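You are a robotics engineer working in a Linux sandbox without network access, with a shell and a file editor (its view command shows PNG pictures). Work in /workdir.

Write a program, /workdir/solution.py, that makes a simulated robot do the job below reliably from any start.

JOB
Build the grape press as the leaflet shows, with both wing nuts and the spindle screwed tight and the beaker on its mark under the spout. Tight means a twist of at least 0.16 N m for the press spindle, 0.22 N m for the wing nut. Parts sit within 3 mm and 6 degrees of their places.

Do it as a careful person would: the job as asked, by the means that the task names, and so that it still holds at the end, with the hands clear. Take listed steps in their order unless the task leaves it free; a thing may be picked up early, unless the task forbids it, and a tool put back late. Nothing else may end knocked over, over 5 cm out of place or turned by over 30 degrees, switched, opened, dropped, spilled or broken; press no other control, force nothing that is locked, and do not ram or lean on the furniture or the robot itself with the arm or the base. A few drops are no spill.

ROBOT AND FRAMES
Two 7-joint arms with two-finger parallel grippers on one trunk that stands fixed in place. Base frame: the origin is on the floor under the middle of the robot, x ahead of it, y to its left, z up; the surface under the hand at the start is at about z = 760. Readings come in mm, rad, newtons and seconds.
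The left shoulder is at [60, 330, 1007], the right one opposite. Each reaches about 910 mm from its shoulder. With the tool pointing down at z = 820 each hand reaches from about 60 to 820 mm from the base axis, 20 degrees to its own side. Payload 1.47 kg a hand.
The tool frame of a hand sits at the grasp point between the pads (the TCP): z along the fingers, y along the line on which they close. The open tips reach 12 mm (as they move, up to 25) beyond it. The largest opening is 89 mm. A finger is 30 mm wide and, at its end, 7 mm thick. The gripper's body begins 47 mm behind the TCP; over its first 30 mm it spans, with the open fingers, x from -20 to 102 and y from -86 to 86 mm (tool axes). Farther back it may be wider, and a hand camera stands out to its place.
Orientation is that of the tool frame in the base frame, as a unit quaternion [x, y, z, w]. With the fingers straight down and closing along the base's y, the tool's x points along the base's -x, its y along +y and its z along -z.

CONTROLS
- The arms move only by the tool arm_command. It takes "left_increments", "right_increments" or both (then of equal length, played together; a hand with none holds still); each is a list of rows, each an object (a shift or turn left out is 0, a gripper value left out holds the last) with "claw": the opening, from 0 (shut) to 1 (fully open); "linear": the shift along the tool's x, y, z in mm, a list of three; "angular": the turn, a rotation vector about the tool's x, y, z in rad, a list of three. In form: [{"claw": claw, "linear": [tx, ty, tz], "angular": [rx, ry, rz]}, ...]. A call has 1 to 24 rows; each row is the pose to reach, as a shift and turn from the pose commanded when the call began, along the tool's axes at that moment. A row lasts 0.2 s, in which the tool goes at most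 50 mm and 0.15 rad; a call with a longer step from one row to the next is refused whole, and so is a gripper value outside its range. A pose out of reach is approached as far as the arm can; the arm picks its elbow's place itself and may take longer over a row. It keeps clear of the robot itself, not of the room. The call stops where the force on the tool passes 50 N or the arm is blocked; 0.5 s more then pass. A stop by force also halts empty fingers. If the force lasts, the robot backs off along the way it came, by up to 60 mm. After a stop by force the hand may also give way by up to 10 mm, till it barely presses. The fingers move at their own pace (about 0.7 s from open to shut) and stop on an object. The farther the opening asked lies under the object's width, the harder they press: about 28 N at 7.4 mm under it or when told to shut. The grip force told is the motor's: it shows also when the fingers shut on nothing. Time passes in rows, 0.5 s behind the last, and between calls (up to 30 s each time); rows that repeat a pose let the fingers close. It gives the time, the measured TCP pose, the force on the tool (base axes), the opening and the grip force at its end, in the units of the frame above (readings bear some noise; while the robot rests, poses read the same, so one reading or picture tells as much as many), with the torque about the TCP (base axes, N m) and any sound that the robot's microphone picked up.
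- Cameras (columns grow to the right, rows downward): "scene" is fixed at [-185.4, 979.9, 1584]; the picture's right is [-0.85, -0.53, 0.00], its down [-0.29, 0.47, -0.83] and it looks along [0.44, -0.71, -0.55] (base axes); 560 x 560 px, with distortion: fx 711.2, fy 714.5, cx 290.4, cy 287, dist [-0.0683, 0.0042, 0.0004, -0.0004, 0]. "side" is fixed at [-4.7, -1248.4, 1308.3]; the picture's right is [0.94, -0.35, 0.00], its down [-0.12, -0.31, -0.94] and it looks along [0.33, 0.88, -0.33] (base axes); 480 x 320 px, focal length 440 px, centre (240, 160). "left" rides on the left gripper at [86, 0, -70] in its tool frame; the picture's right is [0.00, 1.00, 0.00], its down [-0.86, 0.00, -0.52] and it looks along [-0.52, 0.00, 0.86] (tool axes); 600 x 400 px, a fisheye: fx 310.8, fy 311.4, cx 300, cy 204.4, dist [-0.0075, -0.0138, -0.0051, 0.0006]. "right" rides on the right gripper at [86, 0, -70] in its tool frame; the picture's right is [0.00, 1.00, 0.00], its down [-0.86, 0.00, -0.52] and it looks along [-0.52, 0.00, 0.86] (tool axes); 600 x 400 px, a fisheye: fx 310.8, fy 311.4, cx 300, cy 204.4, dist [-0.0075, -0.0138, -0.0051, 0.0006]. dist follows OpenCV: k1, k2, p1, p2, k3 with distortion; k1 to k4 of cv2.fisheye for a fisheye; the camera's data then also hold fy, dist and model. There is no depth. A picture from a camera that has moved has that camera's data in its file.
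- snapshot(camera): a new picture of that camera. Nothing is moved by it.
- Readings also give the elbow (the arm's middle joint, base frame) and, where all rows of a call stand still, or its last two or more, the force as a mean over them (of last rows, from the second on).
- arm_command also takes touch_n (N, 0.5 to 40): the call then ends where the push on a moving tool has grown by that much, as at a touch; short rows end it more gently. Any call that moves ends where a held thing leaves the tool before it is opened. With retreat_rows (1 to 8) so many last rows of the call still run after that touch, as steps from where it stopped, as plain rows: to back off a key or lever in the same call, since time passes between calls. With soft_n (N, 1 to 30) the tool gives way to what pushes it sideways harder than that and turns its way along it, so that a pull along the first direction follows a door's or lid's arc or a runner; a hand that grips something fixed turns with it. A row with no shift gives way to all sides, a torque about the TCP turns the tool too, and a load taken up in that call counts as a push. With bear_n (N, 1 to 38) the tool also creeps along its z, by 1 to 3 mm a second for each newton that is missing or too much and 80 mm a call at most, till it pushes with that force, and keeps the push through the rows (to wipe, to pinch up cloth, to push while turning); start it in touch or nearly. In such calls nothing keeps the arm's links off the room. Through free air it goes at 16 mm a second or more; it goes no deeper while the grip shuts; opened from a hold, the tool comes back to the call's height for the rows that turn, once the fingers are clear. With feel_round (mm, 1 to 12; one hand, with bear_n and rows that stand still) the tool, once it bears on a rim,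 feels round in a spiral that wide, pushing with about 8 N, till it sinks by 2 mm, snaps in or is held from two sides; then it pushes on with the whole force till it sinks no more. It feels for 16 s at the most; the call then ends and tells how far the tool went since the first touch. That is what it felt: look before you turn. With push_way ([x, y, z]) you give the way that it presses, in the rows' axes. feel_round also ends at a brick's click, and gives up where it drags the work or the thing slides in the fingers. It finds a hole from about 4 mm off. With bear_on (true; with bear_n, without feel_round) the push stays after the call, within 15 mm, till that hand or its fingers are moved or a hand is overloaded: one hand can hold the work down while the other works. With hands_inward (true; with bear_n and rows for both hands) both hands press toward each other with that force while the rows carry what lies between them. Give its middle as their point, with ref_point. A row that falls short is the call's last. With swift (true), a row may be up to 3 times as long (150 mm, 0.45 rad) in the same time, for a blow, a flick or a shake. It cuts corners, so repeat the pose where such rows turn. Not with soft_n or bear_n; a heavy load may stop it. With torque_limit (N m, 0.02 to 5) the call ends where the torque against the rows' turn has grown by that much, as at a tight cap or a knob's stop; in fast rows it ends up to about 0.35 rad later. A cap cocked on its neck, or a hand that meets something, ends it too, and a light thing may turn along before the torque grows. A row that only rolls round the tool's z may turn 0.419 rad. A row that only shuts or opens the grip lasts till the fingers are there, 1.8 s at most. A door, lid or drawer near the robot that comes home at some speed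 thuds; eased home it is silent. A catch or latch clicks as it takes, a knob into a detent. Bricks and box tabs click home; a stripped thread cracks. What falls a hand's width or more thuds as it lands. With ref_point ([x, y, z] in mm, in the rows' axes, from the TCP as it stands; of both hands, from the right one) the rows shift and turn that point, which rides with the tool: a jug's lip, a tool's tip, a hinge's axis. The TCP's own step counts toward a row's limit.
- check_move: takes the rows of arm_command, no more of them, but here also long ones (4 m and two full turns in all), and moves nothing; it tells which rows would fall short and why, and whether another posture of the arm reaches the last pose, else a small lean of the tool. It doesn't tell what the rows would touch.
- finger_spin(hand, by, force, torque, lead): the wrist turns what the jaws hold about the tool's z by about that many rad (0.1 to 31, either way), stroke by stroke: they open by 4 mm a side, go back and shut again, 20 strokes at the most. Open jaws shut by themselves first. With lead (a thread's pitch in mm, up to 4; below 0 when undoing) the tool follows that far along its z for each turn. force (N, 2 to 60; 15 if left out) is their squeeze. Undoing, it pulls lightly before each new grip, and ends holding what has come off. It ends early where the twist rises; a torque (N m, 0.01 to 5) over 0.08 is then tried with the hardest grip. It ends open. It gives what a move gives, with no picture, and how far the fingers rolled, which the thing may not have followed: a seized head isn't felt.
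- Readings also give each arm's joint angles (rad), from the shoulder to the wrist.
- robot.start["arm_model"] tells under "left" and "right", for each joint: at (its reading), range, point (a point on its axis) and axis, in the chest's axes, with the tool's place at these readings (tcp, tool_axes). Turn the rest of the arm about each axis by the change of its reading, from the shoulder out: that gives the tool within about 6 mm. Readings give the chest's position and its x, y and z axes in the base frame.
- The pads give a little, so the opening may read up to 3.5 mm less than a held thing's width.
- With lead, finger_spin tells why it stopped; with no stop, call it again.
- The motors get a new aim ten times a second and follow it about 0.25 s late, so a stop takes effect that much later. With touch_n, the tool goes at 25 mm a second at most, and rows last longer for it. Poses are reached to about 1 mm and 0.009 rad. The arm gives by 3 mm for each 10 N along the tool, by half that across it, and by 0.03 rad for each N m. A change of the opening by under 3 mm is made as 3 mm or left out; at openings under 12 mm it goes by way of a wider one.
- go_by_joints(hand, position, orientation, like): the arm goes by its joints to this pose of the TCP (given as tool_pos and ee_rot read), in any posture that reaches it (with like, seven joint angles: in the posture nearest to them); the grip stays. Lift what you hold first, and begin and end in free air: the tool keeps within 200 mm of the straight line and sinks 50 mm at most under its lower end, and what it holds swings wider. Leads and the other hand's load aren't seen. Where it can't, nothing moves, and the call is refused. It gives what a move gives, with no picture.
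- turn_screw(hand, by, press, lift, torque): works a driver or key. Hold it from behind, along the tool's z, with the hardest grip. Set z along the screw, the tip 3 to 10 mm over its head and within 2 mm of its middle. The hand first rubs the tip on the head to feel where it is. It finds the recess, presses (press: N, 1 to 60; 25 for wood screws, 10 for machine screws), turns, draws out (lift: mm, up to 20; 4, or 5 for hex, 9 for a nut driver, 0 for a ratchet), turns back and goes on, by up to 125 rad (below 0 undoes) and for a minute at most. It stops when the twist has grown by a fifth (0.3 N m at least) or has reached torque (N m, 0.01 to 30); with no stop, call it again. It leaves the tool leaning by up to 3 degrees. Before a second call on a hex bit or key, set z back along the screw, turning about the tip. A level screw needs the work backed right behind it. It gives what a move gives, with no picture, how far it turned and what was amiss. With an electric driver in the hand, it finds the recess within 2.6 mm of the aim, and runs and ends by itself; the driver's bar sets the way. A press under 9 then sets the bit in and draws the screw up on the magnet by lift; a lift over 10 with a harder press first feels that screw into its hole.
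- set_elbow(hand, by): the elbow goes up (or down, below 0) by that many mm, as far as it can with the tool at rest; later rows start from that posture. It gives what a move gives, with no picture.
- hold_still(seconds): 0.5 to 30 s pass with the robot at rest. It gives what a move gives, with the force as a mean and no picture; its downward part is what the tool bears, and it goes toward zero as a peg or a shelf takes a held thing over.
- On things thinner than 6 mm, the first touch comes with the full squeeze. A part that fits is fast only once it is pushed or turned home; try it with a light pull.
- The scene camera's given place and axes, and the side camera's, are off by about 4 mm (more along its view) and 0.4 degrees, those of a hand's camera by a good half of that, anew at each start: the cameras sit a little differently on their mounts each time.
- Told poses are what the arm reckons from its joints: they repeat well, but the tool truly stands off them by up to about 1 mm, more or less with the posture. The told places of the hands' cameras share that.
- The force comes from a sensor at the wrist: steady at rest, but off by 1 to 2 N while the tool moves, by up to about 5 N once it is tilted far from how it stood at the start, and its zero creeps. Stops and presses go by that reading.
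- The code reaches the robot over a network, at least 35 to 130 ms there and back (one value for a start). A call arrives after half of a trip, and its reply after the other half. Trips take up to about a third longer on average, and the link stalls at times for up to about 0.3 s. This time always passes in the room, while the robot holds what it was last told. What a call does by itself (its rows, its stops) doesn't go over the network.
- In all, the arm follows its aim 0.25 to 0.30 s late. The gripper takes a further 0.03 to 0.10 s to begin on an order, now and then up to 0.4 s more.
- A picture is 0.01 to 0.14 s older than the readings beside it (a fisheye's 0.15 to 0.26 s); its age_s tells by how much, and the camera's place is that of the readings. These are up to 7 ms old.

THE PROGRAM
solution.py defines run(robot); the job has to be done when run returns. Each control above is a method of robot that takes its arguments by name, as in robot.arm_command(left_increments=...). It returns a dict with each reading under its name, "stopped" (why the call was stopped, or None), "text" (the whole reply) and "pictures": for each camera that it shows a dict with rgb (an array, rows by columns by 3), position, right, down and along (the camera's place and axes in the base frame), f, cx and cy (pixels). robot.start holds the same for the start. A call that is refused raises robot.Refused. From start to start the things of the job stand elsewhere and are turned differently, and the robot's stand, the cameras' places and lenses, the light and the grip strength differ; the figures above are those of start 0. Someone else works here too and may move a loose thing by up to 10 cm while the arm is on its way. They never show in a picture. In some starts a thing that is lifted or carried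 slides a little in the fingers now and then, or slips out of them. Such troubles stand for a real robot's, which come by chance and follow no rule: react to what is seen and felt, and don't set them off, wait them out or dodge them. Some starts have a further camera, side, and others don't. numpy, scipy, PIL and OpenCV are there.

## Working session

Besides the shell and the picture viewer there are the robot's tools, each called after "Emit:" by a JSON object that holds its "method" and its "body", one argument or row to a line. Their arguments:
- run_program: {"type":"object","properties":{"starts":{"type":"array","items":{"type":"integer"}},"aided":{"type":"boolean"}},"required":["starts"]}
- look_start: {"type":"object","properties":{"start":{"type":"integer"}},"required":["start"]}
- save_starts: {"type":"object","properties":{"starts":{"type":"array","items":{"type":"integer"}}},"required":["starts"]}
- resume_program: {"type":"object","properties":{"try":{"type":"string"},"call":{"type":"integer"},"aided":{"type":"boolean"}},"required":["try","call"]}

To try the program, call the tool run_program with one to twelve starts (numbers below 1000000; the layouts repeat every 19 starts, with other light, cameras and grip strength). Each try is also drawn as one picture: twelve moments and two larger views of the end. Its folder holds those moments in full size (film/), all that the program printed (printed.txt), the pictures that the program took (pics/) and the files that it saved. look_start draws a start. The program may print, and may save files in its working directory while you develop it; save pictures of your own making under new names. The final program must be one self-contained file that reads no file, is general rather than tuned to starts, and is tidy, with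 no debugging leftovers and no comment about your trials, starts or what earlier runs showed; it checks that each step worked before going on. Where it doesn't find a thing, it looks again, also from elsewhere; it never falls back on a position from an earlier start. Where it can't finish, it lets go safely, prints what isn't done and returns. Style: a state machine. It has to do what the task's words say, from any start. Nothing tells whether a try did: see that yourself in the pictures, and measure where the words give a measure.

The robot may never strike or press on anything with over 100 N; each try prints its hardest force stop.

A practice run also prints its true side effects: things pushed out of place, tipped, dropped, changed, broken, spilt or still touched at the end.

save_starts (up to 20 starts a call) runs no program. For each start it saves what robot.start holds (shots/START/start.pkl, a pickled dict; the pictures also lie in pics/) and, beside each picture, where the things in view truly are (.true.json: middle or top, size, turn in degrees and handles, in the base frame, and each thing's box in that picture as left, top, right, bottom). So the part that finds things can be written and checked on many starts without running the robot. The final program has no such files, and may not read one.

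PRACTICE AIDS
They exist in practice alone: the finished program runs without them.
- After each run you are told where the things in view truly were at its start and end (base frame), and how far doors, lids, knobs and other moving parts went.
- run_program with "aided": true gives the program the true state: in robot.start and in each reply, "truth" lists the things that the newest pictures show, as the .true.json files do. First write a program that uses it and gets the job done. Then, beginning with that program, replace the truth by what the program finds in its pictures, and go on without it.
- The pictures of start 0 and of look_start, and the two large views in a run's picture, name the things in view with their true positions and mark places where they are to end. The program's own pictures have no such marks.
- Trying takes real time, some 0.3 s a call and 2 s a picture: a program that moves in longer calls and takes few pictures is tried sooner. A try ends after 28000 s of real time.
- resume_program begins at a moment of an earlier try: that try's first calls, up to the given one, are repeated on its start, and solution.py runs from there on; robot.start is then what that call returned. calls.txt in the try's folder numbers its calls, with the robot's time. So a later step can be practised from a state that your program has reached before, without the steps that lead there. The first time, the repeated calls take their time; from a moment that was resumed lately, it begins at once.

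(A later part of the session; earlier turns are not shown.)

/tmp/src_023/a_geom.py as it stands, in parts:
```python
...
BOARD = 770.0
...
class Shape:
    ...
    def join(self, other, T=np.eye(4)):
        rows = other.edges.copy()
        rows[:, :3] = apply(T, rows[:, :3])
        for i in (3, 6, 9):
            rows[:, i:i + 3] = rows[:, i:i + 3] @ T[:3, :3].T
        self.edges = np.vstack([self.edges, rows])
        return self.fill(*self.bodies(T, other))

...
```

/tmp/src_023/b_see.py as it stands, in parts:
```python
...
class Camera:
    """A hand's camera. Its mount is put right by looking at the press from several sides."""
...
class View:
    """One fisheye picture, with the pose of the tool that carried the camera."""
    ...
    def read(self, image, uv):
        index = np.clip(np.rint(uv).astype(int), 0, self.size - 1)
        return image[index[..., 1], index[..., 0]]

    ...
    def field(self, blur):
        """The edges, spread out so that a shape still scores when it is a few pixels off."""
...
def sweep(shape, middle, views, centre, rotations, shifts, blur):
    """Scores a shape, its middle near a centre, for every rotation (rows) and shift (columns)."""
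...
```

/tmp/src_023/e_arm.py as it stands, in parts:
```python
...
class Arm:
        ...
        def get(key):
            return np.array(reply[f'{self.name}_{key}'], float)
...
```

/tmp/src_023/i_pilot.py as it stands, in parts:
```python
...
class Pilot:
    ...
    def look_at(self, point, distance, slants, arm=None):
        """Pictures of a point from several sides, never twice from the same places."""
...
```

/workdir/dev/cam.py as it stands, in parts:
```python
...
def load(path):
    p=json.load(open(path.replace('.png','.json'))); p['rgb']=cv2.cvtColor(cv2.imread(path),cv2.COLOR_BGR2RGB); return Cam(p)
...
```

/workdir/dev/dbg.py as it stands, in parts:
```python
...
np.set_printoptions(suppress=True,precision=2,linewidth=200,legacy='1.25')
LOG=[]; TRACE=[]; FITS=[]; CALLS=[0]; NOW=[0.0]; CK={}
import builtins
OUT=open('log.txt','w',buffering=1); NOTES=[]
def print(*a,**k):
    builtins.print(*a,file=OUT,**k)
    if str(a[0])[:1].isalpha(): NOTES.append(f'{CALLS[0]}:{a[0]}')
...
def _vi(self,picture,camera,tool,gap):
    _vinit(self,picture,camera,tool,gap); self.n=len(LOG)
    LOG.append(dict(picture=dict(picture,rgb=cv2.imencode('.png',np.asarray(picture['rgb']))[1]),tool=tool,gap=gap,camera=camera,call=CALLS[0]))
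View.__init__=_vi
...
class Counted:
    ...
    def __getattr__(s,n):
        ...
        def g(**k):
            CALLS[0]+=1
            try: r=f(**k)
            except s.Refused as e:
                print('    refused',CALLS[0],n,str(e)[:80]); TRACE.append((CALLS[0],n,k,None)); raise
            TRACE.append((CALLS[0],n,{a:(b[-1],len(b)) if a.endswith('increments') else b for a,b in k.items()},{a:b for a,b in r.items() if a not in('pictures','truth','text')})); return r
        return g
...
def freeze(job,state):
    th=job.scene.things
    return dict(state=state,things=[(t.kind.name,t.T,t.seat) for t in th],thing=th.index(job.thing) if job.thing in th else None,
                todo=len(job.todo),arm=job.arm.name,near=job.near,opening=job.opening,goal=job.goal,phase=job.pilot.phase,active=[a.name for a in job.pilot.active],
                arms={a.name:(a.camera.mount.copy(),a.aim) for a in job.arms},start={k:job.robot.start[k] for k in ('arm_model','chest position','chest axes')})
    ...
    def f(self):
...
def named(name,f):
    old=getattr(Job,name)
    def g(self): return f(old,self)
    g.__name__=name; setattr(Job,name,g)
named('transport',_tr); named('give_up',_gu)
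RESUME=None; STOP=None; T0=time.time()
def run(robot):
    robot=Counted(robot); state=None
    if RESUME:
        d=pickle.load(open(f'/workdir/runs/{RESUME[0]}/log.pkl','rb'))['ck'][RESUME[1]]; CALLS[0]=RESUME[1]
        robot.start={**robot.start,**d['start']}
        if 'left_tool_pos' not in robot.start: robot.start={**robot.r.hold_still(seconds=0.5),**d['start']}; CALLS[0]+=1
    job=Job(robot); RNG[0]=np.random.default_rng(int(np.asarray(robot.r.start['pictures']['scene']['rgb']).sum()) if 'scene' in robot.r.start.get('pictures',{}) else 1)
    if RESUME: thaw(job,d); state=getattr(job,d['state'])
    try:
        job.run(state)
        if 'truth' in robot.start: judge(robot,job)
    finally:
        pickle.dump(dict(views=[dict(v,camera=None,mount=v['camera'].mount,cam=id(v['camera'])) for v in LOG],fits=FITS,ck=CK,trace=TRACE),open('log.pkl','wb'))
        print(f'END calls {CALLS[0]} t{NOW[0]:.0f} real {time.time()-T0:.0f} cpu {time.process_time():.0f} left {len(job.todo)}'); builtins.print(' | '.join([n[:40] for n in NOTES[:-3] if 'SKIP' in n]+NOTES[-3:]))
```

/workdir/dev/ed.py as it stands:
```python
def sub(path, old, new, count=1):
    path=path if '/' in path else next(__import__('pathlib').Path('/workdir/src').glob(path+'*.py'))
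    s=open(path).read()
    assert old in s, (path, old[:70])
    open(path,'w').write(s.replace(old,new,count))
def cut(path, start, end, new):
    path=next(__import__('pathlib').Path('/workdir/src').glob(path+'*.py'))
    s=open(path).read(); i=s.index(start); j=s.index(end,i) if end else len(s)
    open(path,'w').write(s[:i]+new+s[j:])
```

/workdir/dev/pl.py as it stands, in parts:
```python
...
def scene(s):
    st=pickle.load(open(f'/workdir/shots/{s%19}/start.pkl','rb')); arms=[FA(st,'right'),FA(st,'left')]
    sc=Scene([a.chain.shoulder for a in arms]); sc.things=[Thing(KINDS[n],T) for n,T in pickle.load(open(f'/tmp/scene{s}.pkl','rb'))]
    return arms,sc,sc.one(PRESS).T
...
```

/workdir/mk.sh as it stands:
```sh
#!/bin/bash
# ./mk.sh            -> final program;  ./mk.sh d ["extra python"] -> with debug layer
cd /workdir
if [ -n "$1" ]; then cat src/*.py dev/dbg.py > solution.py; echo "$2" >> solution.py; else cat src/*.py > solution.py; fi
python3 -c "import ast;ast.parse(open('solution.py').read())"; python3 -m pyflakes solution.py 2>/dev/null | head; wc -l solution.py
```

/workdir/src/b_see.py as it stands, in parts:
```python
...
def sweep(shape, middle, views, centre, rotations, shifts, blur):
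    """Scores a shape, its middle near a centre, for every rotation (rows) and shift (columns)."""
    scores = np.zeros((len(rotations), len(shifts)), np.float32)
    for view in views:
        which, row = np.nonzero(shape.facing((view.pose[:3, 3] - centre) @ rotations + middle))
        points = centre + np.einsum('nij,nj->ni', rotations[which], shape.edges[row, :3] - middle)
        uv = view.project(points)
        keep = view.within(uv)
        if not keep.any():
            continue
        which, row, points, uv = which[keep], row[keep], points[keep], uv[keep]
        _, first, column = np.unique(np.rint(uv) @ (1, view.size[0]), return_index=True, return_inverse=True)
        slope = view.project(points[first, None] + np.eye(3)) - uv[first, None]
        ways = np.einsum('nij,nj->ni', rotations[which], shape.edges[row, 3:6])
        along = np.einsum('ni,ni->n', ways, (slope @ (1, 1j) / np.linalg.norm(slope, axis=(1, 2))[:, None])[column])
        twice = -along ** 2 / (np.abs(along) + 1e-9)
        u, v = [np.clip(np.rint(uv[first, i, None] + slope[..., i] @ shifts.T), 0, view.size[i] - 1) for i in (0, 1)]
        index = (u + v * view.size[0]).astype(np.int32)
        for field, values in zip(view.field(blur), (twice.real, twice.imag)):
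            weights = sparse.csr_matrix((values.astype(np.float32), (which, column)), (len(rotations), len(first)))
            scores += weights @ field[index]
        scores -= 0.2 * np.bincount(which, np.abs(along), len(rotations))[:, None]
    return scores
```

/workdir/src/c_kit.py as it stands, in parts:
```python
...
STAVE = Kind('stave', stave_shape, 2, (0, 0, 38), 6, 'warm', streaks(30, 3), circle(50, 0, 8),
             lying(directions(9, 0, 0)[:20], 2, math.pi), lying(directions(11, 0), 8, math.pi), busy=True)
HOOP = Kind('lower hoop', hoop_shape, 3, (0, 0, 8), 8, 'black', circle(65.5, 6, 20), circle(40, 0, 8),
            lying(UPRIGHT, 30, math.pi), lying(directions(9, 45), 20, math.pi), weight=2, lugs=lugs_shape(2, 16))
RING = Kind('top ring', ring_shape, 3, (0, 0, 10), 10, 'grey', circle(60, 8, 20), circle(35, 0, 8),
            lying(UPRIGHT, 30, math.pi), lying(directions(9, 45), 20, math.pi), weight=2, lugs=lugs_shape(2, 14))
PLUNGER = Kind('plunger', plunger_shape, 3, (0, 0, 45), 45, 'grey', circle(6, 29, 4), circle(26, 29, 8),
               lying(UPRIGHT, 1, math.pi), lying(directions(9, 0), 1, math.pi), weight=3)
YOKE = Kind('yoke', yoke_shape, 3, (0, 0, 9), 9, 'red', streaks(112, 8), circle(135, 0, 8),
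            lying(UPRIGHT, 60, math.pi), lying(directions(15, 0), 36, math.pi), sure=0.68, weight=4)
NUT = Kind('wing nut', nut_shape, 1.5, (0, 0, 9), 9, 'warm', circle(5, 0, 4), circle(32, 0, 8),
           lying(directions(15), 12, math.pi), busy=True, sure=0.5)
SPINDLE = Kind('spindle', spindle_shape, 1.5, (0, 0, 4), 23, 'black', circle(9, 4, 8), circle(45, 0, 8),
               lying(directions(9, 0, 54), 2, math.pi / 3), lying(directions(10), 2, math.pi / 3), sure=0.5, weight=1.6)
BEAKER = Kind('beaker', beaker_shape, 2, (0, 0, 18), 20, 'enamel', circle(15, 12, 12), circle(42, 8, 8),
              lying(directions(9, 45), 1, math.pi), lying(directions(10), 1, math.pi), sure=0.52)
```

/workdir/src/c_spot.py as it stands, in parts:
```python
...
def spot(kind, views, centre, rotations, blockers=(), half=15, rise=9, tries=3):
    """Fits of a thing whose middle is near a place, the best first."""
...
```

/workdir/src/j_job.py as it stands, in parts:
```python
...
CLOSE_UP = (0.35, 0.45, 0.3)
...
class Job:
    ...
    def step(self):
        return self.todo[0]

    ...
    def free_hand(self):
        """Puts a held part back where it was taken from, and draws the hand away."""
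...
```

View /workdir/pics/a.png

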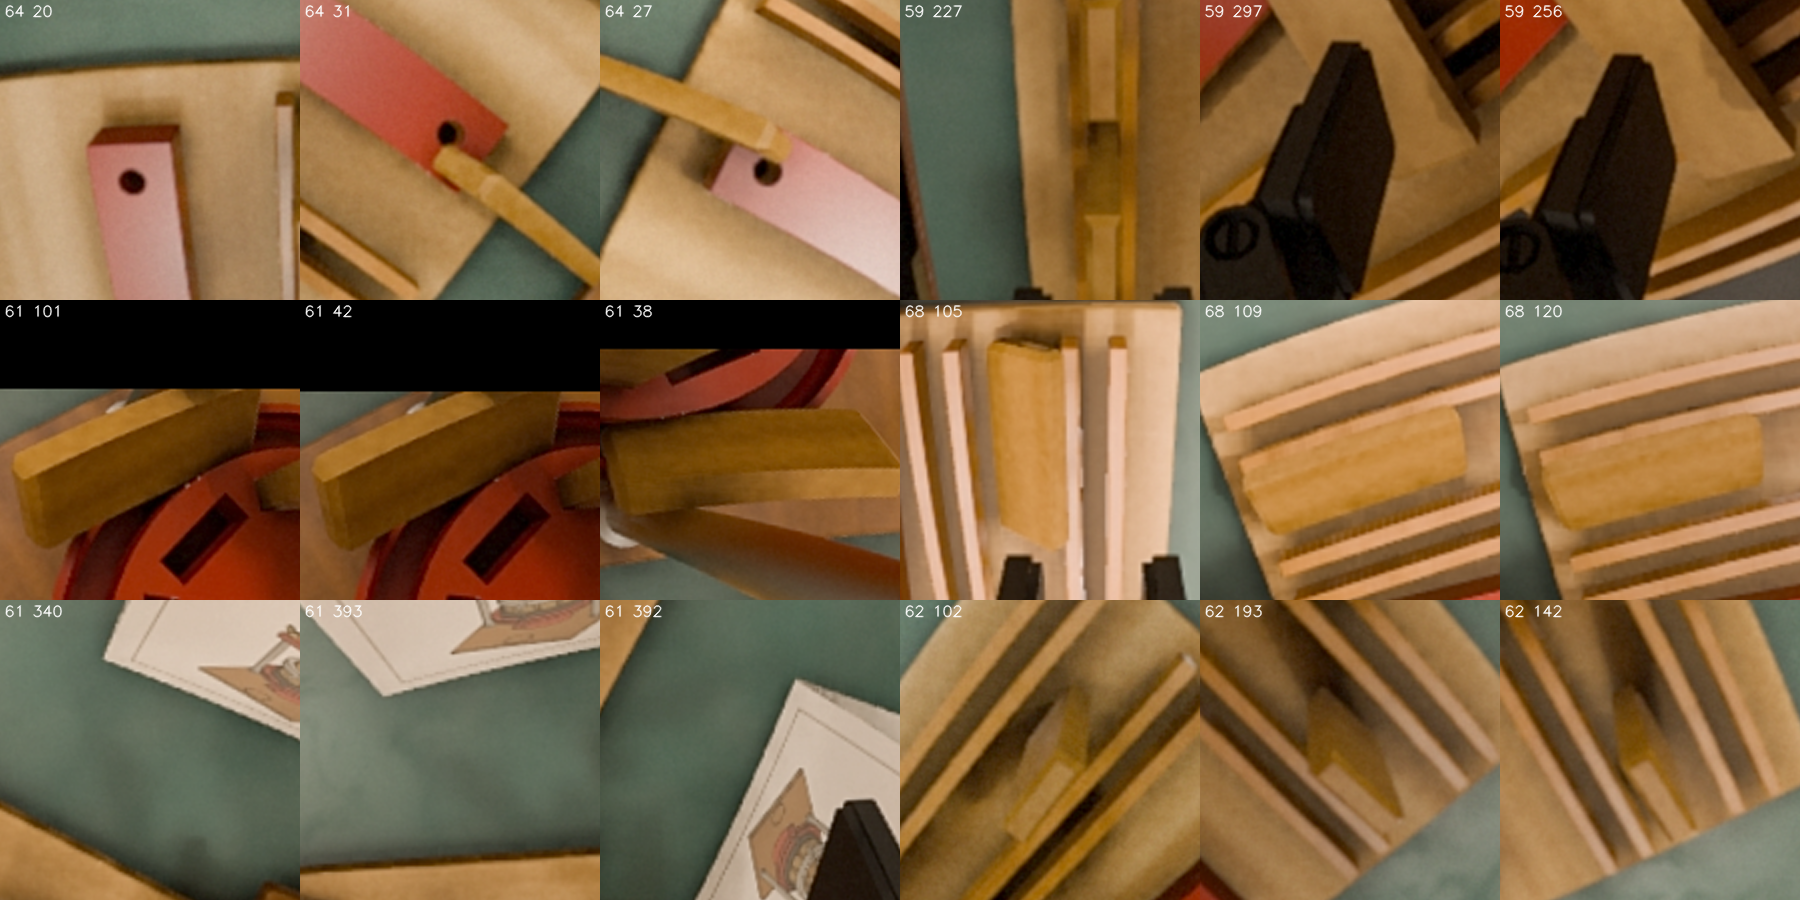

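```bash
cd /workdir; cat > /tmp/q5.py <<'E'
import re,glob,sys,numpy as np
for d in sorted(glob.glob(f'/workdir/runs/{sys.argv[1]}*')):
    out=[];n=0;last=''
    for l in open(d+'/log.txt'):
        if '===' in l: step=l.split('===')[1].split()[0]
        if re.match(r'    (left|right) w',l): w=l.split()[1]
        if '] transport' in l: n+=1
        m=re.match(r'    hand (.*) v\d+ m(\S+) d\[(.*)\]',l)
        if m:
            v=np.array(m.group(3).split(),float)
            if np.linalg.norm(v[:3])>2.2: out.append(f'{step}{w}:{np.linalg.norm(v[:3]):.0f}')
        if ('left the tool' in l or 'has left the fingers' in l) and 'inject' not in l: out.append(f'{step}{w}:OUT')
    print(d[-11:],n,' '.join(out))
E
python3 /tmp/q5.py '02[134]'
```

```text
021_start19 19 14w22:OUT
021_start20 9 2w9:3
021_start21 23 10w7:OUT 14w22:8 14w40:OUT 15w22:OUT
021_start22 19 
021_start23 20 
021_start24 20 12w24:OUT 13w30:3 15w22:10
021_start25 14 0w9:3 1w9:4 2w9:3 3w9:5 4w9:2 5w9:4 6w9:3
021_start26 18 
021_start27 19 16w52:5
021_start28 9 0w9:4
021_start29 20 15w40:OUT
021_start30 20 
023_start31 21 
023_start32 19 12w24:3
023_start33 20 15w22:OUT
023_start34 19 2w9:3 4w9:4
023_start35 19 4w9:5 5w9:6 13w30:4
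023_start36 10 
023_start37 20 
023_start43 20 15w22:7
023_start45 20 4w9:OUT 7w9:4 15w40:OUT
023_start46 20 
023_start48 21 14w22:9
023_start58 20 14w22:7 15w22:4
024_start59 17 14w22:OUT
024_start60 13 2w28:9
024_start61 21 4w63:OUT 7w9:4 13w30:OUT 14w40:OUT 14w22:OUT
024_start62 19 6w9:5
024_start63 20 0w9:3 10w7:OUT 10w7:OUT 15w22:2
024_start64 23 4w9:5 14w22:8
024_start65 10 
024_start66 8 6w9:10
024_start67 4 
024_start68 19 3w9:3 6w9:7 13w30:OUT 14w40:3
```

```bash
cd /workdir; python3 - <<'E'
exec(open('/workdir/dev/ed.py').read())
s=open('dev/dbg.py').read()
s=s.replace("camera=camera,call=CALLS[0]))","camera=camera,call=CALLS[0],truth=TRUTH[0]))")
s=s.replace("LOG=[]; TRACE","TRUTH=[None]; SAMPLES=[]; COLLECT=False; LOG=[]; TRACE")
s=s.replace("            TRACE.append((CALLS[0],n,{a:(b[-1]","            if n=='snapshot': TRUTH[0]=r.get('truth')\n            TRACE.append((CALLS[0],n,{a:(b[-1]")
s=s.replace("named('transport',_tr);","""LYING=[]
def _rc(old,self):
    if not COLLECT: return old(self)
    kind=self.step.kind; self.setbacks=0
    with contextlib.suppress(Trouble): self.free_hand()
    self.hold=None
    if self.thing in self.scene.things: self.scene.things.remove(self.thing)
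    self.robot.snapshot(camera='scene'); tr=list(TRUTH[0]); A=self.pilot.look_at(self.near,200+kind.radius,CLOSE_UP); B=[]; aim=None
    for v in A: tr+=LOG[v.n]['truth']
    new=[t for t in tr if t['name'].split()[-1]==kind.name.split()[-1] and all(math.dist(t['centre'],c)>14 for c in LYING+[x.centre for x in self.scene.things if x.kind is kind])]
    if new and new[0]['centre'][2]>700:
        LYING.append(new[0]['centre']); aim=np.array([*(new[0]['centre'][:2]+RNG[0].uniform(-70,70,2)),BOARD]); B=self.pilot.look_at(aim,200+kind.radius,CLOSE_UP)
    print('SAMPLE',kind.name,new and new[0]['centre'],self.near.round(0))
    SAMPLES.append(dict(kind=kind.name,near=self.near,A=[v.n for v in A],aim=aim,B=[v.n for v in B],true=new and new[0],ck=freeze(self,'find')))
    return self.step_done
named('recover',_rc); named('transport',_tr);""")
s=s.replace("fits=FITS,ck=CK,trace=TRACE)","fits=FITS,ck=CK,trace=TRACE,samples=SAMPLES)")
open('dev/dbg.py','w').write(s)
sub('b_','''    """Scores a shape, its middle near a centre, for every rotation (rows) and shift (columns)."""
''','''    """Scores a shape, its middle near a centre, for every rotation (rows) and shift (columns)."""
    if (batches := len(rotations) * len(shape.edges) // 200_000) > 1:
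        return np.vstack([sweep(shape, middle, views, centre, some, shifts, blur)
                          for some in np.array_split(rotations, batches)])
''')
E
cat > /tmp/m1.py <<'E'
exec(open('/workdir/dev/t.py').read())
for k in (STAVE,HOOP,RING,PLUNGER,YOKE,NUT,SPINDLE,BEAKER): print(k.name,len(k.rough.edges),len(k.usual),len(k.unusual),len(k.shape.edges),round(k.radius))
E
python3 /tmp/m1.py; ./mk.sh d "COLLECT=True; DROP={'stave':0.55,'lower hoop':1,'top ring':1,'plunger':1,'yoke':1,'wing nut':1,'spindle':1,'beaker':1}"
```

```text
stave 156 40 1456 288 40
lower hoop 352 30 1780 672 88
top ring 332 30 1780 652 88
plunger 696 1 275 1432 66
yoke 280 60 3744 464 115
wing nut 256 2208 2208 502 23
spindle 1164 476 824 2408 56
beaker 532 89 412 1060 30
2357 solution.py
```

```bash
cd /workdir; python3 - <<'E'
exec(open('/workdir/dev/ed.py').read())
cut('b_',"        u, v = [np.clip(np.rint(uv[first, i, None]","        scores -= 0.2 *","""        weights = [sparse.csr_matrix((values.astype(np.float32), (which, column)), (len(rotations), len(first)))
                   for values in (twice.real, twice.imag)]
        for some in np.array_split(np.arange(len(shifts)), 1 + len(first) * len(shifts) // 1_000_000):
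            u, v = [np.clip(np.rint(uv[first, i, None] + slope[..., i] @ shifts[some].T), 0, view.size[i] - 1)
                    for i in (0, 1)]
            index = (u + v * view.size[0]).astype(np.int32)
            scores[:, some] += sum(weight @ field[index] for weight, field in zip(weights, view.field(blur)))
""")
sub('b_','// 200_000','// 150_000')
E
cat > /tmp/m2.py <<'E'
exec(open('/workdir/dev/t.py').read())
import resource
D=pickle.load(open('/workdir/runs/023_start36/log.pkl','rb')); V=[]
for v in D['views'][51:54]:
    cam=Camera(); cam.mount=v['mount']; pic=v['picture']; pic['rgb']=cv2.imdecode(pic['rgb'],1); V.append(View(pic,cam,v['tool'],v['gap']))
del D
for k in (STAVE,HOOP,PLUNGER,YOKE,NUT,SPINDLE,BEAKER):
    t=time.time(); f=spot(k,V,np.array([459.5,-351.9,777.8]),k.unusual,rise=18); print(k.name,'%.1fs'%(time.time()-t),resource.getrusage(0).ru_maxrss//1024,'MB',f and round(f[0].match,2))
E
OPENBLAS_NUM_THREADS=1 python3 /tmp/m2.py; ./mk.sh d "COLLECT=True; DROP={'stave':0.55,'lower hoop':1,'top ring':1,'plunger':1,'yoke':1,'wing nut':1,'spindle':1,'beaker':1}"
```

```text
stave 0.6s 218 MB []
lower hoop 3.3s 218 MB 0.68
plunger 0.4s 218 MB 0.31
yoke 8.4s 230 MB []
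wing nut 0.6s 230 MB []
spindle 0.8s 230 MB []
beaker 0.2s 230 MB []
2359 solution.py
```

Emit:
{"method": "run_program", "body": {
  "starts": [70,71,72,73,74,75,76,77,78,79],
  "aided": true
}}

```text
start 70: the program crashed; ended at 381 s after 265 calls; force stops 0; side effects: none; picture: runs/025_start70/film.png
truly, at the start (base frame, mm): grape press base middle [423.0, -120.0, 862.0], turned -90.0 degrees; oak stave middle [278.0, 274.0, 808.0], turned -90.0 degrees; oak stave middle [278.0, 222.0, 808.0], turned -90.0 degrees; oak stave middle [278.0, 170.0, 808.0], turned -90.0 degrees; oak stave middle [278.0, 118.0, 808.0], turned -90.0 degrees; oak stave middle [278.0, 66.0, 808.0], turned -90.0 degrees; oak stave middle [333.0, 274.0, 808.0], turned -90.0 degrees; oak stave middle [333.0, 222.0, 808.0], turned -90.0 degrees; oak stave middle [333.0, 170.0, 808.0], turned -90.0 degrees; oak stave middle [333.0, 118.0, 808.0], turned -90.0 degrees; oak stave middle [333.0, 66.0, 808.0], turned -90.0 degrees; pressing plunger middle [493.0, 240.0, 808.0], turned -90.0 degrees; press yoke middle [393.0, 170.0, 779.0], turned -90.0 degrees; lower hoop middle [325.0, -372.0, 778.0], turned -90.0 degrees; top ring middle [481.0, -372.0, 779.0], turned -90.0 degrees; juice beaker middle [488.0, -511.0, 790.0], turned -90.0 degrees
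truly, at the end (base frame, mm): grape press base middle [423.0, -120.0, 862.0], turned -90.0 degrees; oak stave middle [278.0, 274.0, 808.0], turned -90.0 degrees; oak stave middle [278.0, 222.0, 808.0], turned -90.0 degrees; oak stave middle [278.0, 170.0, 808.0], turned -90.0 degrees; oak stave middle [278.0, 118.0, 808.0], turned -90.0 degrees; oak stave middle [278.0, 66.0, 808.0], turned -90.0 degrees; oak stave middle [333.0, 274.0, 808.0], turned -90.0 degrees; oak stave middle [333.0, 222.0, 808.0], turned -90.0 degrees; oak stave middle [333.0, 170.0, 808.0], turned -90.0 degrees; oak stave middle [333.0, 118.0, 808.0], turned -90.0 degrees; oak stave middle [333.0, 66.0, 808.0], turned -90.0 degrees; pressing plunger middle [493.0, 240.0, 808.0], turned -90.0 degrees; press yoke middle [393.0, 170.0, 779.0], turned -90.0 degrees; lower hoop middle [325.0, -372.0, 778.0], turned -90.0 degrees; top ring middle [481.0, -372.0, 779.0], turned -90.0 degrees; juice beaker middle [488.0, -511.0, 790.0], turned -90.0 degrees
265:stave, find_press: the press base is nowhere to be seen | 265:SKIPPED | 265:END calls 265 t380 real 315 cpu 40 left 17
Traceback (most recent call last):
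  File "solution.py", line 2354, in run
    job.run(state)
    ~~~~~~~^^^^^^^
  File "solution.py", line 1756, in run
    state = state()
  File "solution.py", line 2279, in f
    r=old(self)
  File "solution.py", line 1848, in next_step
    self.near = (self.scene.one(MAT if self.step.kind in (HOOP, RING, NUT, BEAKER) else RACK)).centre
                ^^^^^^^^^^^^^^^^^^^^^^^^^^^^^^^^^^^^^^^^^^^^^^^^^^^^^^^^^^^^^^^^^^^^^^^^^^^^^^^^^^^^^
AttributeError: 'NoneType' object has no attribute 'centre'

start 71: the program ran to its end; ended at 918 s after 613 calls; force stops 0; side effects: none; picture: runs/025_start71/film.png
truly, at the start (base frame, mm): grape press base middle [416.0, -80.0, 862.0], turned -87.0 degrees; oak stave middle [278.0, 324.0, 808.0], turned -90.0 degrees; oak stave middle [278.0, 272.0, 808.0], turned -90.0 degrees; oak stave middle [278.0, 220.0, 808.0], turned -90.0 degrees; oak stave middle [278.0, 168.0, 808.0], turned -90.0 degrees; oak stave middle [278.0, 116.0, 808.0], turned -90.0 degrees; oak stave middle [333.0, 324.0, 808.0], turned -90.0 degrees; oak stave middle [333.0, 272.0, 808.0], turned -90.0 degrees; oak stave middle [333.0, 220.0, 808.0], turned -90.0 degrees; oak stave middle [333.0, 168.0, 808.0], turned -90.0 degrees; oak stave middle [333.0, 116.0, 808.0], turned -90.0 degrees; pressing plunger middle [491.0, 323.0, 808.0], turned -143.0 degrees; press yoke middle [393.0, 220.0, 779.0], turned -90.0 degrees; lower hoop middle [325.0, -322.0, 778.0], turned -90.0 degrees; top ring middle [481.0, -322.0, 779.0], turned -90.0 degrees; juice beaker middle [430.0, -510.0, 784.0], turned -171.0 degrees
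truly, at the end (base frame, mm): grape press base middle [416.0, -80.0, 862.0], turned -87.0 degrees; oak stave middle [390.0, -82.0, 856.0], turned 93.0 degrees; oak stave middle [399.0, -49.0, 856.0], turned -123.0 degrees; oak stave middle [278.0, 221.0, 808.0], turned -90.0 degrees; oak stave middle [461.0, -24.0, 856.0], turned -15.0 degrees; oak stave middle [383.0, 123.0, 774.0], turned 18.0 degrees; oak stave middle [403.0, -114.0, 856.0], turned 129.0 degrees; oak stave middle [432.0, -133.0, 856.0], turned 166.0 degrees; oak stave middle [466.0, -131.0, 856.0], turned 21.0 degrees; oak stave middle [493.0, -110.0, 856.0], turned 57.0 degrees; oak stave middle [501.0, -75.0, 856.0], turned -87.0 degrees; pressing plunger middle [490.0, 325.0, 808.0], turned -144.0 degrees; press yoke middle [503.0, 35.0, 827.0], turned -103.0 degrees; lower hoop middle [325.0, -315.0, 778.0], turned -90.0 degrees; top ring middle [482.0, -324.0, 779.0], turned -90.0 degrees; juice beaker middle [307.0, -85.0, 790.0], turned -102.0 degrees
610:The grape press is built. | 613:TRUE staves(10) 291.9; beaker -21.1,0.6,0.0; hoop -132.9,-230.0,-64.0 -3d; plunger 64.6,400.7,-64.0; ring 23.4,-247.1,-108.5 -3d; yoke 62.8,110.4,-114.0 | 613:END calls 613 t918 real 734 cpu 47 left 0

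start 72: the program ran to its end; ended at 894 s after 613 calls; force stops 0; side effects: none; picture: runs/025_start72/film.png
truly, at the start (base frame, mm): grape press base middle [523.0, -123.0, 862.0], turned -82.0 degrees; oak stave middle [378.0, 274.0, 808.0], turned -90.0 degrees; oak stave middle [378.0, 222.0, 808.0], turned -90.0 degrees; oak stave middle [378.0, 170.0, 808.0], turned -90.0 degrees; oak stave middle [378.0, 118.0, 808.0], turned -90.0 degrees; oak stave middle [378.0, 66.0, 808.0], turned -90.0 degrees; oak stave middle [433.0, 274.0, 808.0], turned -90.0 degrees; oak stave middle [433.0, 222.0, 808.0], turned -90.0 degrees; oak stave middle [433.0, 170.0, 808.0], turned -90.0 degrees; oak stave middle [433.0, 118.0, 808.0], turned -90.0 degrees; oak stave middle [433.0, 66.0, 808.0], turned -90.0 degrees; pressing plunger middle [597.0, 271.0, 808.0], turned -94.0 degrees; press yoke middle [493.0, 170.0, 779.0], turned -90.0 degrees; lower hoop middle [425.0, -372.0, 778.0], turned -90.0 degrees; top ring middle [581.0, -372.0, 779.0], turned -90.0 degrees; juice beaker middle [539.0, -563.0, 783.0], turned 99.0 degrees
truly, at the end (base frame, mm): grape press base middle [523.0, -123.0, 862.0], turned -82.0 degrees; oak stave middle [350.0, 227.0, 782.0], turned -88.0 degrees; oak stave middle [504.0, -92.0, 856.0], turned -118.0 degrees; oak stave middle [498.0, 15.0, 776.0], turned -10.0 degrees; oak stave middle [563.0, -63.0, 856.0], turned -10.0 degrees; oak stave middle [378.0, 66.0, 808.0], turned -90.0 degrees; oak stave middle [513.0, -157.0, 856.0], turned 134.0 degrees; oak stave middle [426.0, 144.0, 790.0], turned -86.0 degrees; oak stave middle [576.0, -167.0, 856.0], turned 26.0 degrees; oak stave middle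 [433.0, 116.0, 808.0], turned -89.0 degrees; oak stave middle [670.0, 16.0, 764.0], turned 149.0 degrees; pressing plunger middle [555.0, -118.0, 872.0], turned -40.0 degrees; press yoke middle [564.0, 53.0, 786.0], turned -60.0 degrees; lower hoop middle [597.0, -223.0, 811.0], turned -162.0 degrees; top ring middle [582.0, -369.0, 779.0], turned -90.0 degrees; juice beaker middle [425.0, -132.0, 790.0], turned -171.0 degrees
610:The grape press is built. | 613:TRUE staves(10) 352.9; beaker -10.3,4.5,0.0; hoop 29.6,-109.2,-31.0 -80d; plunger 2.4,0.6,0.0; ring -5.2,-251.8,-108.5 -8d; yoke 34.7,168.7,-155.0 | 613:END calls 613 t894 real 676 cpu 46 left 0

start 73: the program crashed; ended at 565 s after 372 calls; force stops 0; side effects: none; picture: runs/025_start73/film.png
truly, at the start (base frame, mm): grape press base middle [418.0, -24.0, 862.0], turned -87.0 degrees; oak stave middle [274.0, 366.0, 808.0], turned -88.0 degrees; oak stave middle [276.0, 314.0, 808.0], turned -88.0 degrees; oak stave middle [278.0, 262.0, 808.0], turned -88.0 degrees; oak stave middle [280.0, 210.0, 808.0], turned -88.0 degrees; oak stave middle [282.0, 158.0, 808.0], turned -88.0 degrees; oak stave middle [329.0, 368.0, 808.0], turned -88.0 degrees; oak stave middle [331.0, 316.0, 808.0], turned -88.0 degrees; oak stave middle [333.0, 264.0, 808.0], turned -88.0 degrees; oak stave middle [335.0, 212.0, 808.0], turned -88.0 degrees; oak stave middle [337.0, 160.0, 808.0], turned -88.0 degrees; pressing plunger middle [495.0, 370.0, 808.0], turned 89.0 degrees; press yoke middle [393.0, 267.0, 779.0], turned -88.0 degrees; lower hoop middle [325.0, -272.0, 778.0], turned -90.0 degrees; top ring middle [481.0, -272.0, 779.0], turned -90.0 degrees; juice beaker middle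 [497.0, -469.0, 778.0], turned -42.0 degrees
truly, at the end (base frame, mm): grape press base middle [418.0, -24.0, 862.0], turned -87.0 degrees; oak stave middle [392.0, -26.0, 856.0], turned 93.0 degrees; oak stave middle [401.0, 8.0, 856.0], turned -123.0 degrees; oak stave middle [428.0, 29.0, 856.0], turned -159.0 degrees; oak stave middle [280.0, 210.0, 808.0], turned -88.0 degrees; oak stave middle [282.0, 158.0, 808.0], turned -88.0 degrees; oak stave middle [385.0, 115.0, 770.0], turned 86.0 degrees; oak stave middle [434.0, -79.0, 856.0], turned 165.0 degrees; oak stave middle [468.0, -73.0, 856.0], turned 21.0 degrees; oak stave middle [495.0, -53.0, 856.0], turned 57.0 degrees; oak stave middle [338.0, 161.0, 790.0], turned -71.0 degrees; pressing plunger middle [495.0, 370.0, 808.0], turned 89.0 degrees; press yoke middle [393.0, 267.0, 779.0], turned -88.0 degrees; lower hoop middle [423.0, -98.0, 837.0], turned 156.0 degrees; top ring middle [481.0, -272.0, 779.0], turned -90.0 degrees; juice beaker middle [497.0, -469.0, 778.0], turned -42.0 degrees
371:beaker, approach: there is no free way for the arm | 372:SAMPLE | 372:END calls 372 t556 real 473 cpu 41 left 0
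Traceback (most recent call last):
  File "solution.py", line 1756, in run
    state = state()
  File "solution.py", line 2279, in f
    r=old(self)
  File "solution.py", line 2173, in finish
    self.pilot.park(arm)
    ~~~~~~~~~~~~~~~^^^^^
  File "solution.py", line 1689, in park
    self.fly(arm, arm.chain.pose(arm.chain.parking), arm.chain.parking)
    ~~~~~~~~^^^^^^^^^^^^^^^^^^^^^^^^^^^^^^^^^^^^^^^^^^^^^^^^^^^^^^^^^^^
  File "solution.py", line 1675, in fly
    (first, start), *stops = self.route(arm, T, q, balls, self.scene.room(held))
                             ~~~~~~~~~~^^^^^^^^^^^^^^^^^^^^^^^^^^^^^^^^^^^^^^^^^
  File "solution.py", line 1665, in route
    raise Trouble('there is no free way for the arm')
<run_path>.Trouble: there is no free way for the arm

During handling of the above exception, another exception occurred:

Traceback (most recent call last):
  File "solution.py", line 2354, in run
    job.run(state)
    ~~~~~~~^^^^^^^
  File "solution.py", line 1758, in run
    print(f'{self.step.kind.name}, {state.__name__}: {trouble}')
             ^^^^^^^^^
  File "solution.py", line 1771, in step
    return self.todo[0]
           ~~~~~~~~~^^^
IndexError: list index out of range

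start 74: the program ran to its end; ended at 866 s after 592 calls; force stops 0; side effects: none; picture: runs/025_start74/film.png
truly, at the start (base frame, mm): grape press base middle [562.0, -112.0, 862.0], turned -90.0 degrees; oak stave middle [428.0, 274.0, 808.0], turned -90.0 degrees; oak stave middle [428.0, 222.0, 808.0], turned -90.0 degrees; oak stave middle [428.0, 170.0, 808.0], turned -90.0 degrees; oak stave middle [428.0, 118.0, 808.0], turned -90.0 degrees; oak stave middle [428.0, 66.0, 808.0], turned -90.0 degrees; oak stave middle [483.0, 274.0, 808.0], turned -90.0 degrees; oak stave middle [483.0, 222.0, 808.0], turned -90.0 degrees; oak stave middle [483.0, 170.0, 808.0], turned -90.0 degrees; oak stave middle [483.0, 118.0, 808.0], turned -90.0 degrees; oak stave middle [483.0, 66.0, 808.0], turned -90.0 degrees; pressing plunger middle [643.0, 240.0, 808.0], turned -90.0 degrees; press yoke middle [543.0, 170.0, 779.0], turned -90.0 degrees; lower hoop middle [459.0, -352.0, 778.0], turned 75.0 degrees; top ring middle [631.0, -372.0, 779.0], turned -90.0 degrees; juice beaker middle [621.0, -525.0, 790.0], turned 58.0 degrees
truly, at the end (base frame, mm): grape press base middle [562.0, -112.0, 862.0], turned -90.0 degrees; oak stave middle [517.0, 6.0, 776.0], turned -164.0 degrees; oak stave middle [547.0, -79.0, 856.0], turned -126.0 degrees; oak stave middle [575.0, -59.0, 856.0], turned 18.0 degrees; oak stave middle [609.0, -59.0, 856.0], turned -17.0 degrees; oak stave middle [587.0, 14.0, 776.0], turned -76.0 degrees; oak stave middle [547.0, -145.0, 856.0], turned 126.0 degrees; oak stave middle [469.0, -40.0, 786.0], turned 64.0 degrees; oak stave middle [483.0, 170.0, 808.0], turned -90.0 degrees; oak stave middle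 [638.0, -144.0, 856.0], turned 55.0 degrees; oak stave middle [648.0, -111.0, 856.0], turned -90.0 degrees; pressing plunger middle [972.0, 110.0, 790.0], turned -141.0 degrees; press yoke middle [543.0, 170.0, 779.0], turned -90.0 degrees; lower hoop middle [460.0, -347.0, 778.0], turned 75.0 degrees; top ring middle [606.0, -356.0, 779.0], turned -90.0 degrees; juice beaker middle [620.0, -528.0, 790.0], turned 63.0 degrees
589:The grape press is built. | 592:TRUE staves(10) 250.8; beaker 143.4,-416.3,0.0; hoop -133.4,-234.4,-64.0 -15d; plunger 381.4,219.5,-82.0; ring 12.5,-244.3,-108.5 0d; yoke -47.3,282.1,-162.0 | 592:END calls 592 t866 real 682 cpu 44 left 0

start 75: the program ran to its end; ended at 1084 s after 744 calls; force stops 1, the hardest at 50 N; side effects: none; picture: runs/025_start75/film.png
truly, at the start (base frame, mm): grape press base middle [460.0, -238.0, 862.0], turned -91.0 degrees; oak stave middle [325.0, 173.0, 808.0], turned -90.0 degrees; oak stave middle [325.0, 121.0, 808.0], turned -90.0 degrees; oak stave middle [324.0, 69.0, 808.0], turned -90.0 degrees; oak stave middle [324.0, 17.0, 808.0], turned -90.0 degrees; oak stave middle [324.0, -35.0, 808.0], turned -90.0 degrees; oak stave middle [380.0, 173.0, 808.0], turned -90.0 degrees; oak stave middle [380.0, 121.0, 808.0], turned -90.0 degrees; oak stave middle [379.0, 69.0, 808.0], turned -90.0 degrees; oak stave middle [379.0, 17.0, 808.0], turned -90.0 degrees; oak stave middle [379.0, -35.0, 808.0], turned -90.0 degrees; pressing plunger middle [540.0, 138.0, 808.0], turned -90.0 degrees; press yoke middle [439.0, 68.0, 779.0], turned -90.0 degrees; lower hoop middle [375.0, -472.0, 778.0], turned -90.0 degrees; top ring middle [531.0, -472.0, 779.0], turned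 -90.0 degrees; juice beaker middle [497.0, -663.0, 783.0], turned -14.0 degrees
truly, at the end (base frame, mm): grape press base middle [461.0, -238.0, 862.0], turned -91.0 degrees; oak stave middle [435.0, -238.0, 856.0], turned 89.0 degrees; oak stave middle [325.0, 121.0, 808.0], turned -90.0 degrees; oak stave middle [324.0, 70.0, 808.0], turned -90.0 degrees; oak stave middle [324.0, 18.0, 808.0], turned -90.0 degrees; oak stave middle [324.0, -34.0, 808.0], turned -90.0 degrees; oak stave middle [380.0, 122.0, 784.0], turned 140.0 degrees; oak stave middle [472.0, -292.0, 856.0], turned -19.0 degrees; oak stave middle [477.0, -75.0, 772.0], turned 119.0 degrees; oak stave middle [535.0, -273.0, 856.0], turned 53.0 degrees; oak stave middle [546.0, -241.0, 856.0], turned -91.0 degrees; pressing plunger middle [528.0, -46.0, 795.0], turned -12.0 degrees; press yoke middle [440.0, 69.0, 779.0], turned -92.0 degrees; lower hoop middle [463.0, -365.0, 810.0], turned -10.0 degrees; top ring middle [571.0, -436.0, 779.0], turned -114.0 degrees; juice beaker middle [356.0, -237.0, 790.0], turned 49.0 degrees
741:The grape press is built. | 744:TRUE staves(10) 344.1; beaker -17.0,-1.6,0.0; hoop -24.8,-126.9,-32.0 81d; plunger 32.2,193.6,-77.0; ring 84.9,-195.2,-108.5 -23d; yoke -58.7,306.4,-162.0 | 744:END calls 744 t1084 real 900 cpu 68 left 0

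start 76: the program ran to its end; ended at 843 s after 597 calls; force stops 0; side effects: none; picture: runs/025_start76/film.png
truly, at the start (base frame, mm): grape press base middle [384.0, -22.0, 862.0], turned -97.0 degrees; oak stave middle [278.0, 374.0, 808.0], turned -90.0 degrees; oak stave middle [278.0, 322.0, 808.0], turned -90.0 degrees; oak stave middle [278.0, 270.0, 808.0], turned -90.0 degrees; oak stave middle [278.0, 218.0, 808.0], turned -90.0 degrees; oak stave middle [278.0, 166.0, 808.0], turned -90.0 degrees; oak stave middle [333.0, 374.0, 808.0], turned -90.0 degrees; oak stave middle [333.0, 322.0, 808.0], turned -90.0 degrees; oak stave middle [333.0, 270.0, 808.0], turned -90.0 degrees; oak stave middle [333.0, 218.0, 808.0], turned -90.0 degrees; oak stave middle [333.0, 166.0, 808.0], turned -90.0 degrees; pressing plunger middle [493.0, 340.0, 808.0], turned -90.0 degrees; press yoke middle [393.0, 270.0, 779.0], turned -90.0 degrees; lower hoop middle [325.0, -272.0, 778.0], turned -90.0 degrees; top ring middle [481.0, -272.0, 779.0], turned -90.0 degrees; juice beaker middle [488.0, -411.0, 790.0], turned -90.0 degrees
truly, at the end (base frame, mm): grape press base middle [384.0, -22.0, 862.0], turned -97.0 degrees; oak stave middle [358.0, -18.0, 856.0], turned 83.0 degrees; oak stave middle [278.0, 321.0, 808.0], turned -91.0 degrees; oak stave middle [394.0, 136.0, 775.0], turned -8.0 degrees; oak stave middle [438.0, 25.0, 856.0], turned -25.0 degrees; oak stave middle [476.0, 165.0, 774.0], turned 38.0 degrees; oak stave middle [365.0, -52.0, 856.0], turned 118.0 degrees; oak stave middle [333.0, 322.0, 808.0], turned -89.0 degrees; oak stave middle [425.0, -81.0, 856.0], turned 10.0 degrees; oak stave middle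 [453.0, -26.0, 872.0], turned 29.0 degrees; oak stave middle [527.0, -49.0, 764.0], turned 8.0 degrees; pressing plunger middle [497.0, 270.0, 829.0], turned -109.0 degrees; press yoke middle [393.0, 271.0, 784.0], turned -90.0 degrees; lower hoop middle [327.0, -274.0, 778.0], turned -84.0 degrees; top ring middle [496.0, -134.0, 781.0], turned 4.0 degrees; juice beaker middle [488.0, -410.0, 790.0], turned -89.0 degrees
594:The grape press is built. | 597:TRUE staves(10) 321.2; beaker 241.3,-371.3,0.0; hoop -53.9,-257.3,-64.0 13d; plunger 44.3,304.2,-43.0; ring 95.5,-96.6,-106.5 -79d; yoke -59.0,291.7,-157.0 | 597:END calls 597 t843 real 678 cpu 46 left 0

start 77: the program crashed; ended at 809 s after 577 calls; force stops 0; side effects: gp hoop was dropped, not set down; gp crown was dropped, not set down; gp follower was dropped, not set down; gp spindle was dropped, not set down; picture: runs/025_start77/film.png
truly, at the start (base frame, mm): grape press base middle [466.0, -128.0, 862.0], turned -87.0 degrees; oak stave middle [330.0, 260.0, 808.0], turned -89.0 degrees; oak stave middle [331.0, 208.0, 808.0], turned -89.0 degrees; oak stave middle [332.0, 156.0, 808.0], turned -89.0 degrees; oak stave middle [333.0, 104.0, 808.0], turned -89.0 degrees; oak stave middle [334.0, 52.0, 808.0], turned -89.0 degrees; oak stave middle [385.0, 261.0, 808.0], turned -89.0 degrees; oak stave middle [386.0, 209.0, 808.0], turned -89.0 degrees; oak stave middle [387.0, 157.0, 808.0], turned -89.0 degrees; oak stave middle [388.0, 105.0, 808.0], turned -89.0 degrees; oak stave middle [389.0, 53.0, 808.0], turned -89.0 degrees; pressing plunger middle [567.0, 266.0, 808.0], turned 101.0 degrees; press yoke middle [447.0, 158.0, 779.0], turned -89.0 degrees;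 lower hoop middle [375.0, -372.0, 778.0], turned -90.0 degrees; top ring middle [531.0, -372.0, 779.0], turned -90.0 degrees; juice beaker middle [516.0, -524.0, 790.0], turned 158.0 degrees
truly, at the end (base frame, mm): grape press base middle [466.0, -128.0, 862.0], turned -87.0 degrees; oak stave middle [440.0, -130.0, 856.0], turned 93.0 degrees; oak stave middle [449.0, -96.0, 856.0], turned -123.0 degrees; oak stave middle [476.0, -74.0, 856.0], turned 21.0 degrees; oak stave middle [511.0, -72.0, 856.0], turned -15.0 degrees; oak stave middle [353.0, 104.0, 784.0], turned -75.0 degrees; oak stave middle [387.0, 313.0, 780.0], turned 91.0 degrees; oak stave middle [423.0, 136.0, 784.0], turned 105.0 degrees; oak stave middle [390.0, 158.0, 808.0], turned -89.0 degrees; oak stave middle [462.0, 57.0, 826.0], turned -51.0 degrees; oak stave middle [555.0, -126.0, 857.0], turned -87.0 degrees; pressing plunger middle [589.0, 180.0, 825.0], turned 127.0 degrees; press yoke middle [450.0, 158.0, 779.0], turned -88.0 degrees; lower hoop middle [376.0, -377.0, 778.0], turned -90.0 degrees; top ring middle [574.0, -131.0, 820.0], turned -111.0 degrees; juice beaker middle [516.0, -524.0, 790.0], turned 158.0 degrees
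576:beaker, approach: there is no free way for the arm | 577:SAMPLE | 577:END calls 577 t809 real 661 cpu 48 left 0
Traceback (most recent call last):
  File "solution.py", line 1756, in run
    state = state()
  File "solution.py", line 2279, in f
    r=old(self)
  File "solution.py", line 2173, in finish
    self.pilot.park(arm)
    ~~~~~~~~~~~~~~~^^^^^
  File "solution.py", line 1689, in park
    self.fly(arm, arm.chain.pose(arm.chain.parking), arm.chain.parking)
    ~~~~~~~~^^^^^^^^^^^^^^^^^^^^^^^^^^^^^^^^^^^^^^^^^^^^^^^^^^^^^^^^^^^
  File "solution.py", line 1675, in fly
    (first, start), *stops = self.route(arm, T, q, balls, self.scene.room(held))
                             ~~~~~~~~~~^^^^^^^^^^^^^^^^^^^^^^^^^^^^^^^^^^^^^^^^^
  File "solution.py", line 1665, in route
    raise Trouble('there is no free way for the arm')
<run_path>.Trouble: there is no free way for the arm

During handling of the above exception, another exception occurred:

Traceback (most recent call last):
  File "solution.py", line 2354, in run
    job.run(state)
    ~~~~~~~^^^^^^^
  File "solution.py", line 1758, in run
    print(f'{self.step.kind.name}, {state.__name__}: {trouble}')
             ^^^^^^^^^
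  File "solution.py", line 1771, in step
    return self.todo[0]
           ~~~~~~~~~^^^
IndexError: list index out of range

start 78: the program ran to its end; ended at 875 s after 598 calls; force stops 0; side effects: none; picture: runs/025_start78/film.png
truly, at the start (base frame, mm): grape press base middle [416.0, -73.0, 862.0], turned -94.0 degrees; oak stave middle [278.0, 324.0, 808.0], turned -90.0 degrees; oak stave middle [278.0, 272.0, 808.0], turned -90.0 degrees; oak stave middle [278.0, 220.0, 808.0], turned -90.0 degrees; oak stave middle [278.0, 168.0, 808.0], turned -90.0 degrees; oak stave middle [278.0, 116.0, 808.0], turned -90.0 degrees; oak stave middle [333.0, 324.0, 808.0], turned -90.0 degrees; oak stave middle [333.0, 272.0, 808.0], turned -90.0 degrees; oak stave middle [333.0, 220.0, 808.0], turned -90.0 degrees; oak stave middle [333.0, 168.0, 808.0], turned -90.0 degrees; oak stave middle [333.0, 116.0, 808.0], turned -90.0 degrees; pressing plunger middle [489.0, 304.0, 808.0], turned 8.0 degrees; press yoke middle [393.0, 220.0, 779.0], turned -90.0 degrees; lower hoop middle [288.0, -306.0, 778.0], turned 162.0 degrees; top ring middle [481.0, -322.0, 779.0], turned -90.0 degrees; juice beaker middle [481.0, -504.0, 786.0], turned -122.0 degrees
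truly, at the end (base frame, mm): grape press base middle [416.0, -73.0, 862.0], turned -94.0 degrees; oak stave middle [276.0, 324.0, 808.0], turned -90.0 degrees; oak stave middle [403.0, -39.0, 856.0], turned -130.0 degrees; oak stave middle [329.0, 152.0, 790.0], turned -72.0 degrees; oak stave middle [278.0, 168.0, 808.0], turned -90.0 degrees; oak stave middle [278.0, 107.0, 808.0], turned -90.0 degrees; oak stave middle [308.0, 314.0, 810.0], turned -90.0 degrees; oak stave middle [426.0, -127.0, 856.0], turned 158.0 degrees; oak stave middle [379.0, 53.0, 776.0], turned -32.0 degrees; oak stave middle [489.0, -111.0, 856.0], turned 50.0 degrees; oak stave middle [573.0, -83.0, 774.0], turned 89.0 degrees; pressing plunger middle [516.0, 237.0, 825.0], turned 10.0 degrees; press yoke middle [446.0, -74.0, 941.0], turned -94.0 degrees; lower hoop middle [288.0, -306.0, 778.0], turned 162.0 degrees; top ring middle [483.0, -325.0, 779.0], turned -90.0 degrees; juice beaker middle [310.0, -73.0, 790.0], turned -32.0 degrees
595:The grape press is built. | 598:TRUE staves(10) 381.5; beaker -17.7,-7.5,0.0; hoop -141.1,-241.5,-64.0 76d; plunger 47.7,316.3,-47.0; ring 54.8,-246.6,-108.5 4d; yoke -0.0,1.1,0.0 | 598:END calls 598 t875 real 692 cpu 53 left 0

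start 79: the program ran to its end; ended at 908 s after 637 calls; force stops 0; side effects: none; picture: runs/025_start79/film.png
truly, at the start (base frame, mm): grape press base middle [400.0, -132.0, 862.0], turned -91.0 degrees; oak stave middle [286.0, 276.0, 808.0], turned -92.0 degrees; oak stave middle [284.0, 224.0, 808.0], turned -92.0 degrees; oak stave middle [282.0, 172.0, 808.0], turned -92.0 degrees; oak stave middle [280.0, 120.0, 808.0], turned -92.0 degrees; oak stave middle [278.0, 68.0, 808.0], turned -92.0 degrees; oak stave middle [341.0, 273.0, 808.0], turned -92.0 degrees; oak stave middle [339.0, 221.0, 808.0], turned -92.0 degrees; oak stave middle [337.0, 169.0, 808.0], turned -92.0 degrees; oak stave middle [335.0, 118.0, 808.0], turned -92.0 degrees; oak stave middle [333.0, 66.0, 808.0], turned -92.0 degrees; pressing plunger middle [497.0, 248.0, 808.0], turned 169.0 degrees; press yoke middle [397.0, 167.0, 779.0], turned -92.0 degrees; lower hoop middle [287.0, -363.0, 778.0], turned 10.0 degrees; top ring middle [481.0, -377.0, 779.0], turned -91.0 degrees; juice beaker middle [477.0, -559.0, 785.0], turned 13.0 degrees
truly, at the end (base frame, mm): grape press base middle [399.0, -132.0, 862.0], turned -91.0 degrees; oak stave middle [385.0, -98.0, 856.0], turned -127.0 degrees; oak stave middle [413.0, -79.0, 856.0], turned -164.0 degrees; oak stave middle [448.0, -79.0, 856.0], turned -19.0 degrees; oak stave middle [547.0, -26.0, 764.0], turned -154.0 degrees; oak stave middle [388.0, 243.0, 792.0], turned -86.0 degrees; oak stave middle [337.0, 221.0, 808.0], turned -92.0 degrees; oak stave middle [446.0, -185.0, 856.0], turned -163.0 degrees; oak stave middle [335.0, 117.0, 808.0], turned -91.0 degrees; oak stave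 middle [333.0, 66.0, 808.0], turned -91.0 degrees; pressing plunger middle [582.0, 54.0, 790.0], turned 1.0 degrees; press yoke middle [398.0, 169.0, 779.0], turned -92.0 degrees; lower hoop middle [289.0, -363.0, 778.0], turned 11.0 degrees; top ring middle [452.0, -367.0, 779.0], turned -91.0 degrees; juice beaker middle [291.0, -122.0, 790.0], turned 100.0 degrees; press spindle middle [523.0, 77.0, 786.0], turned 104.0 degrees
634:The grape press is built. | 637:TRUE staves(10) 329.0; beaker -20.1,8.5,0.0; hoop -136.9,-232.5,-64.0 -78d; plunger 150.5,188.5,-82.0; ring 26.2,-234.3,-108.5 0d; yoke -35.1,301.0,-162.0 | 637:END calls 637 t907 real 695 cpu 50 left 0
```

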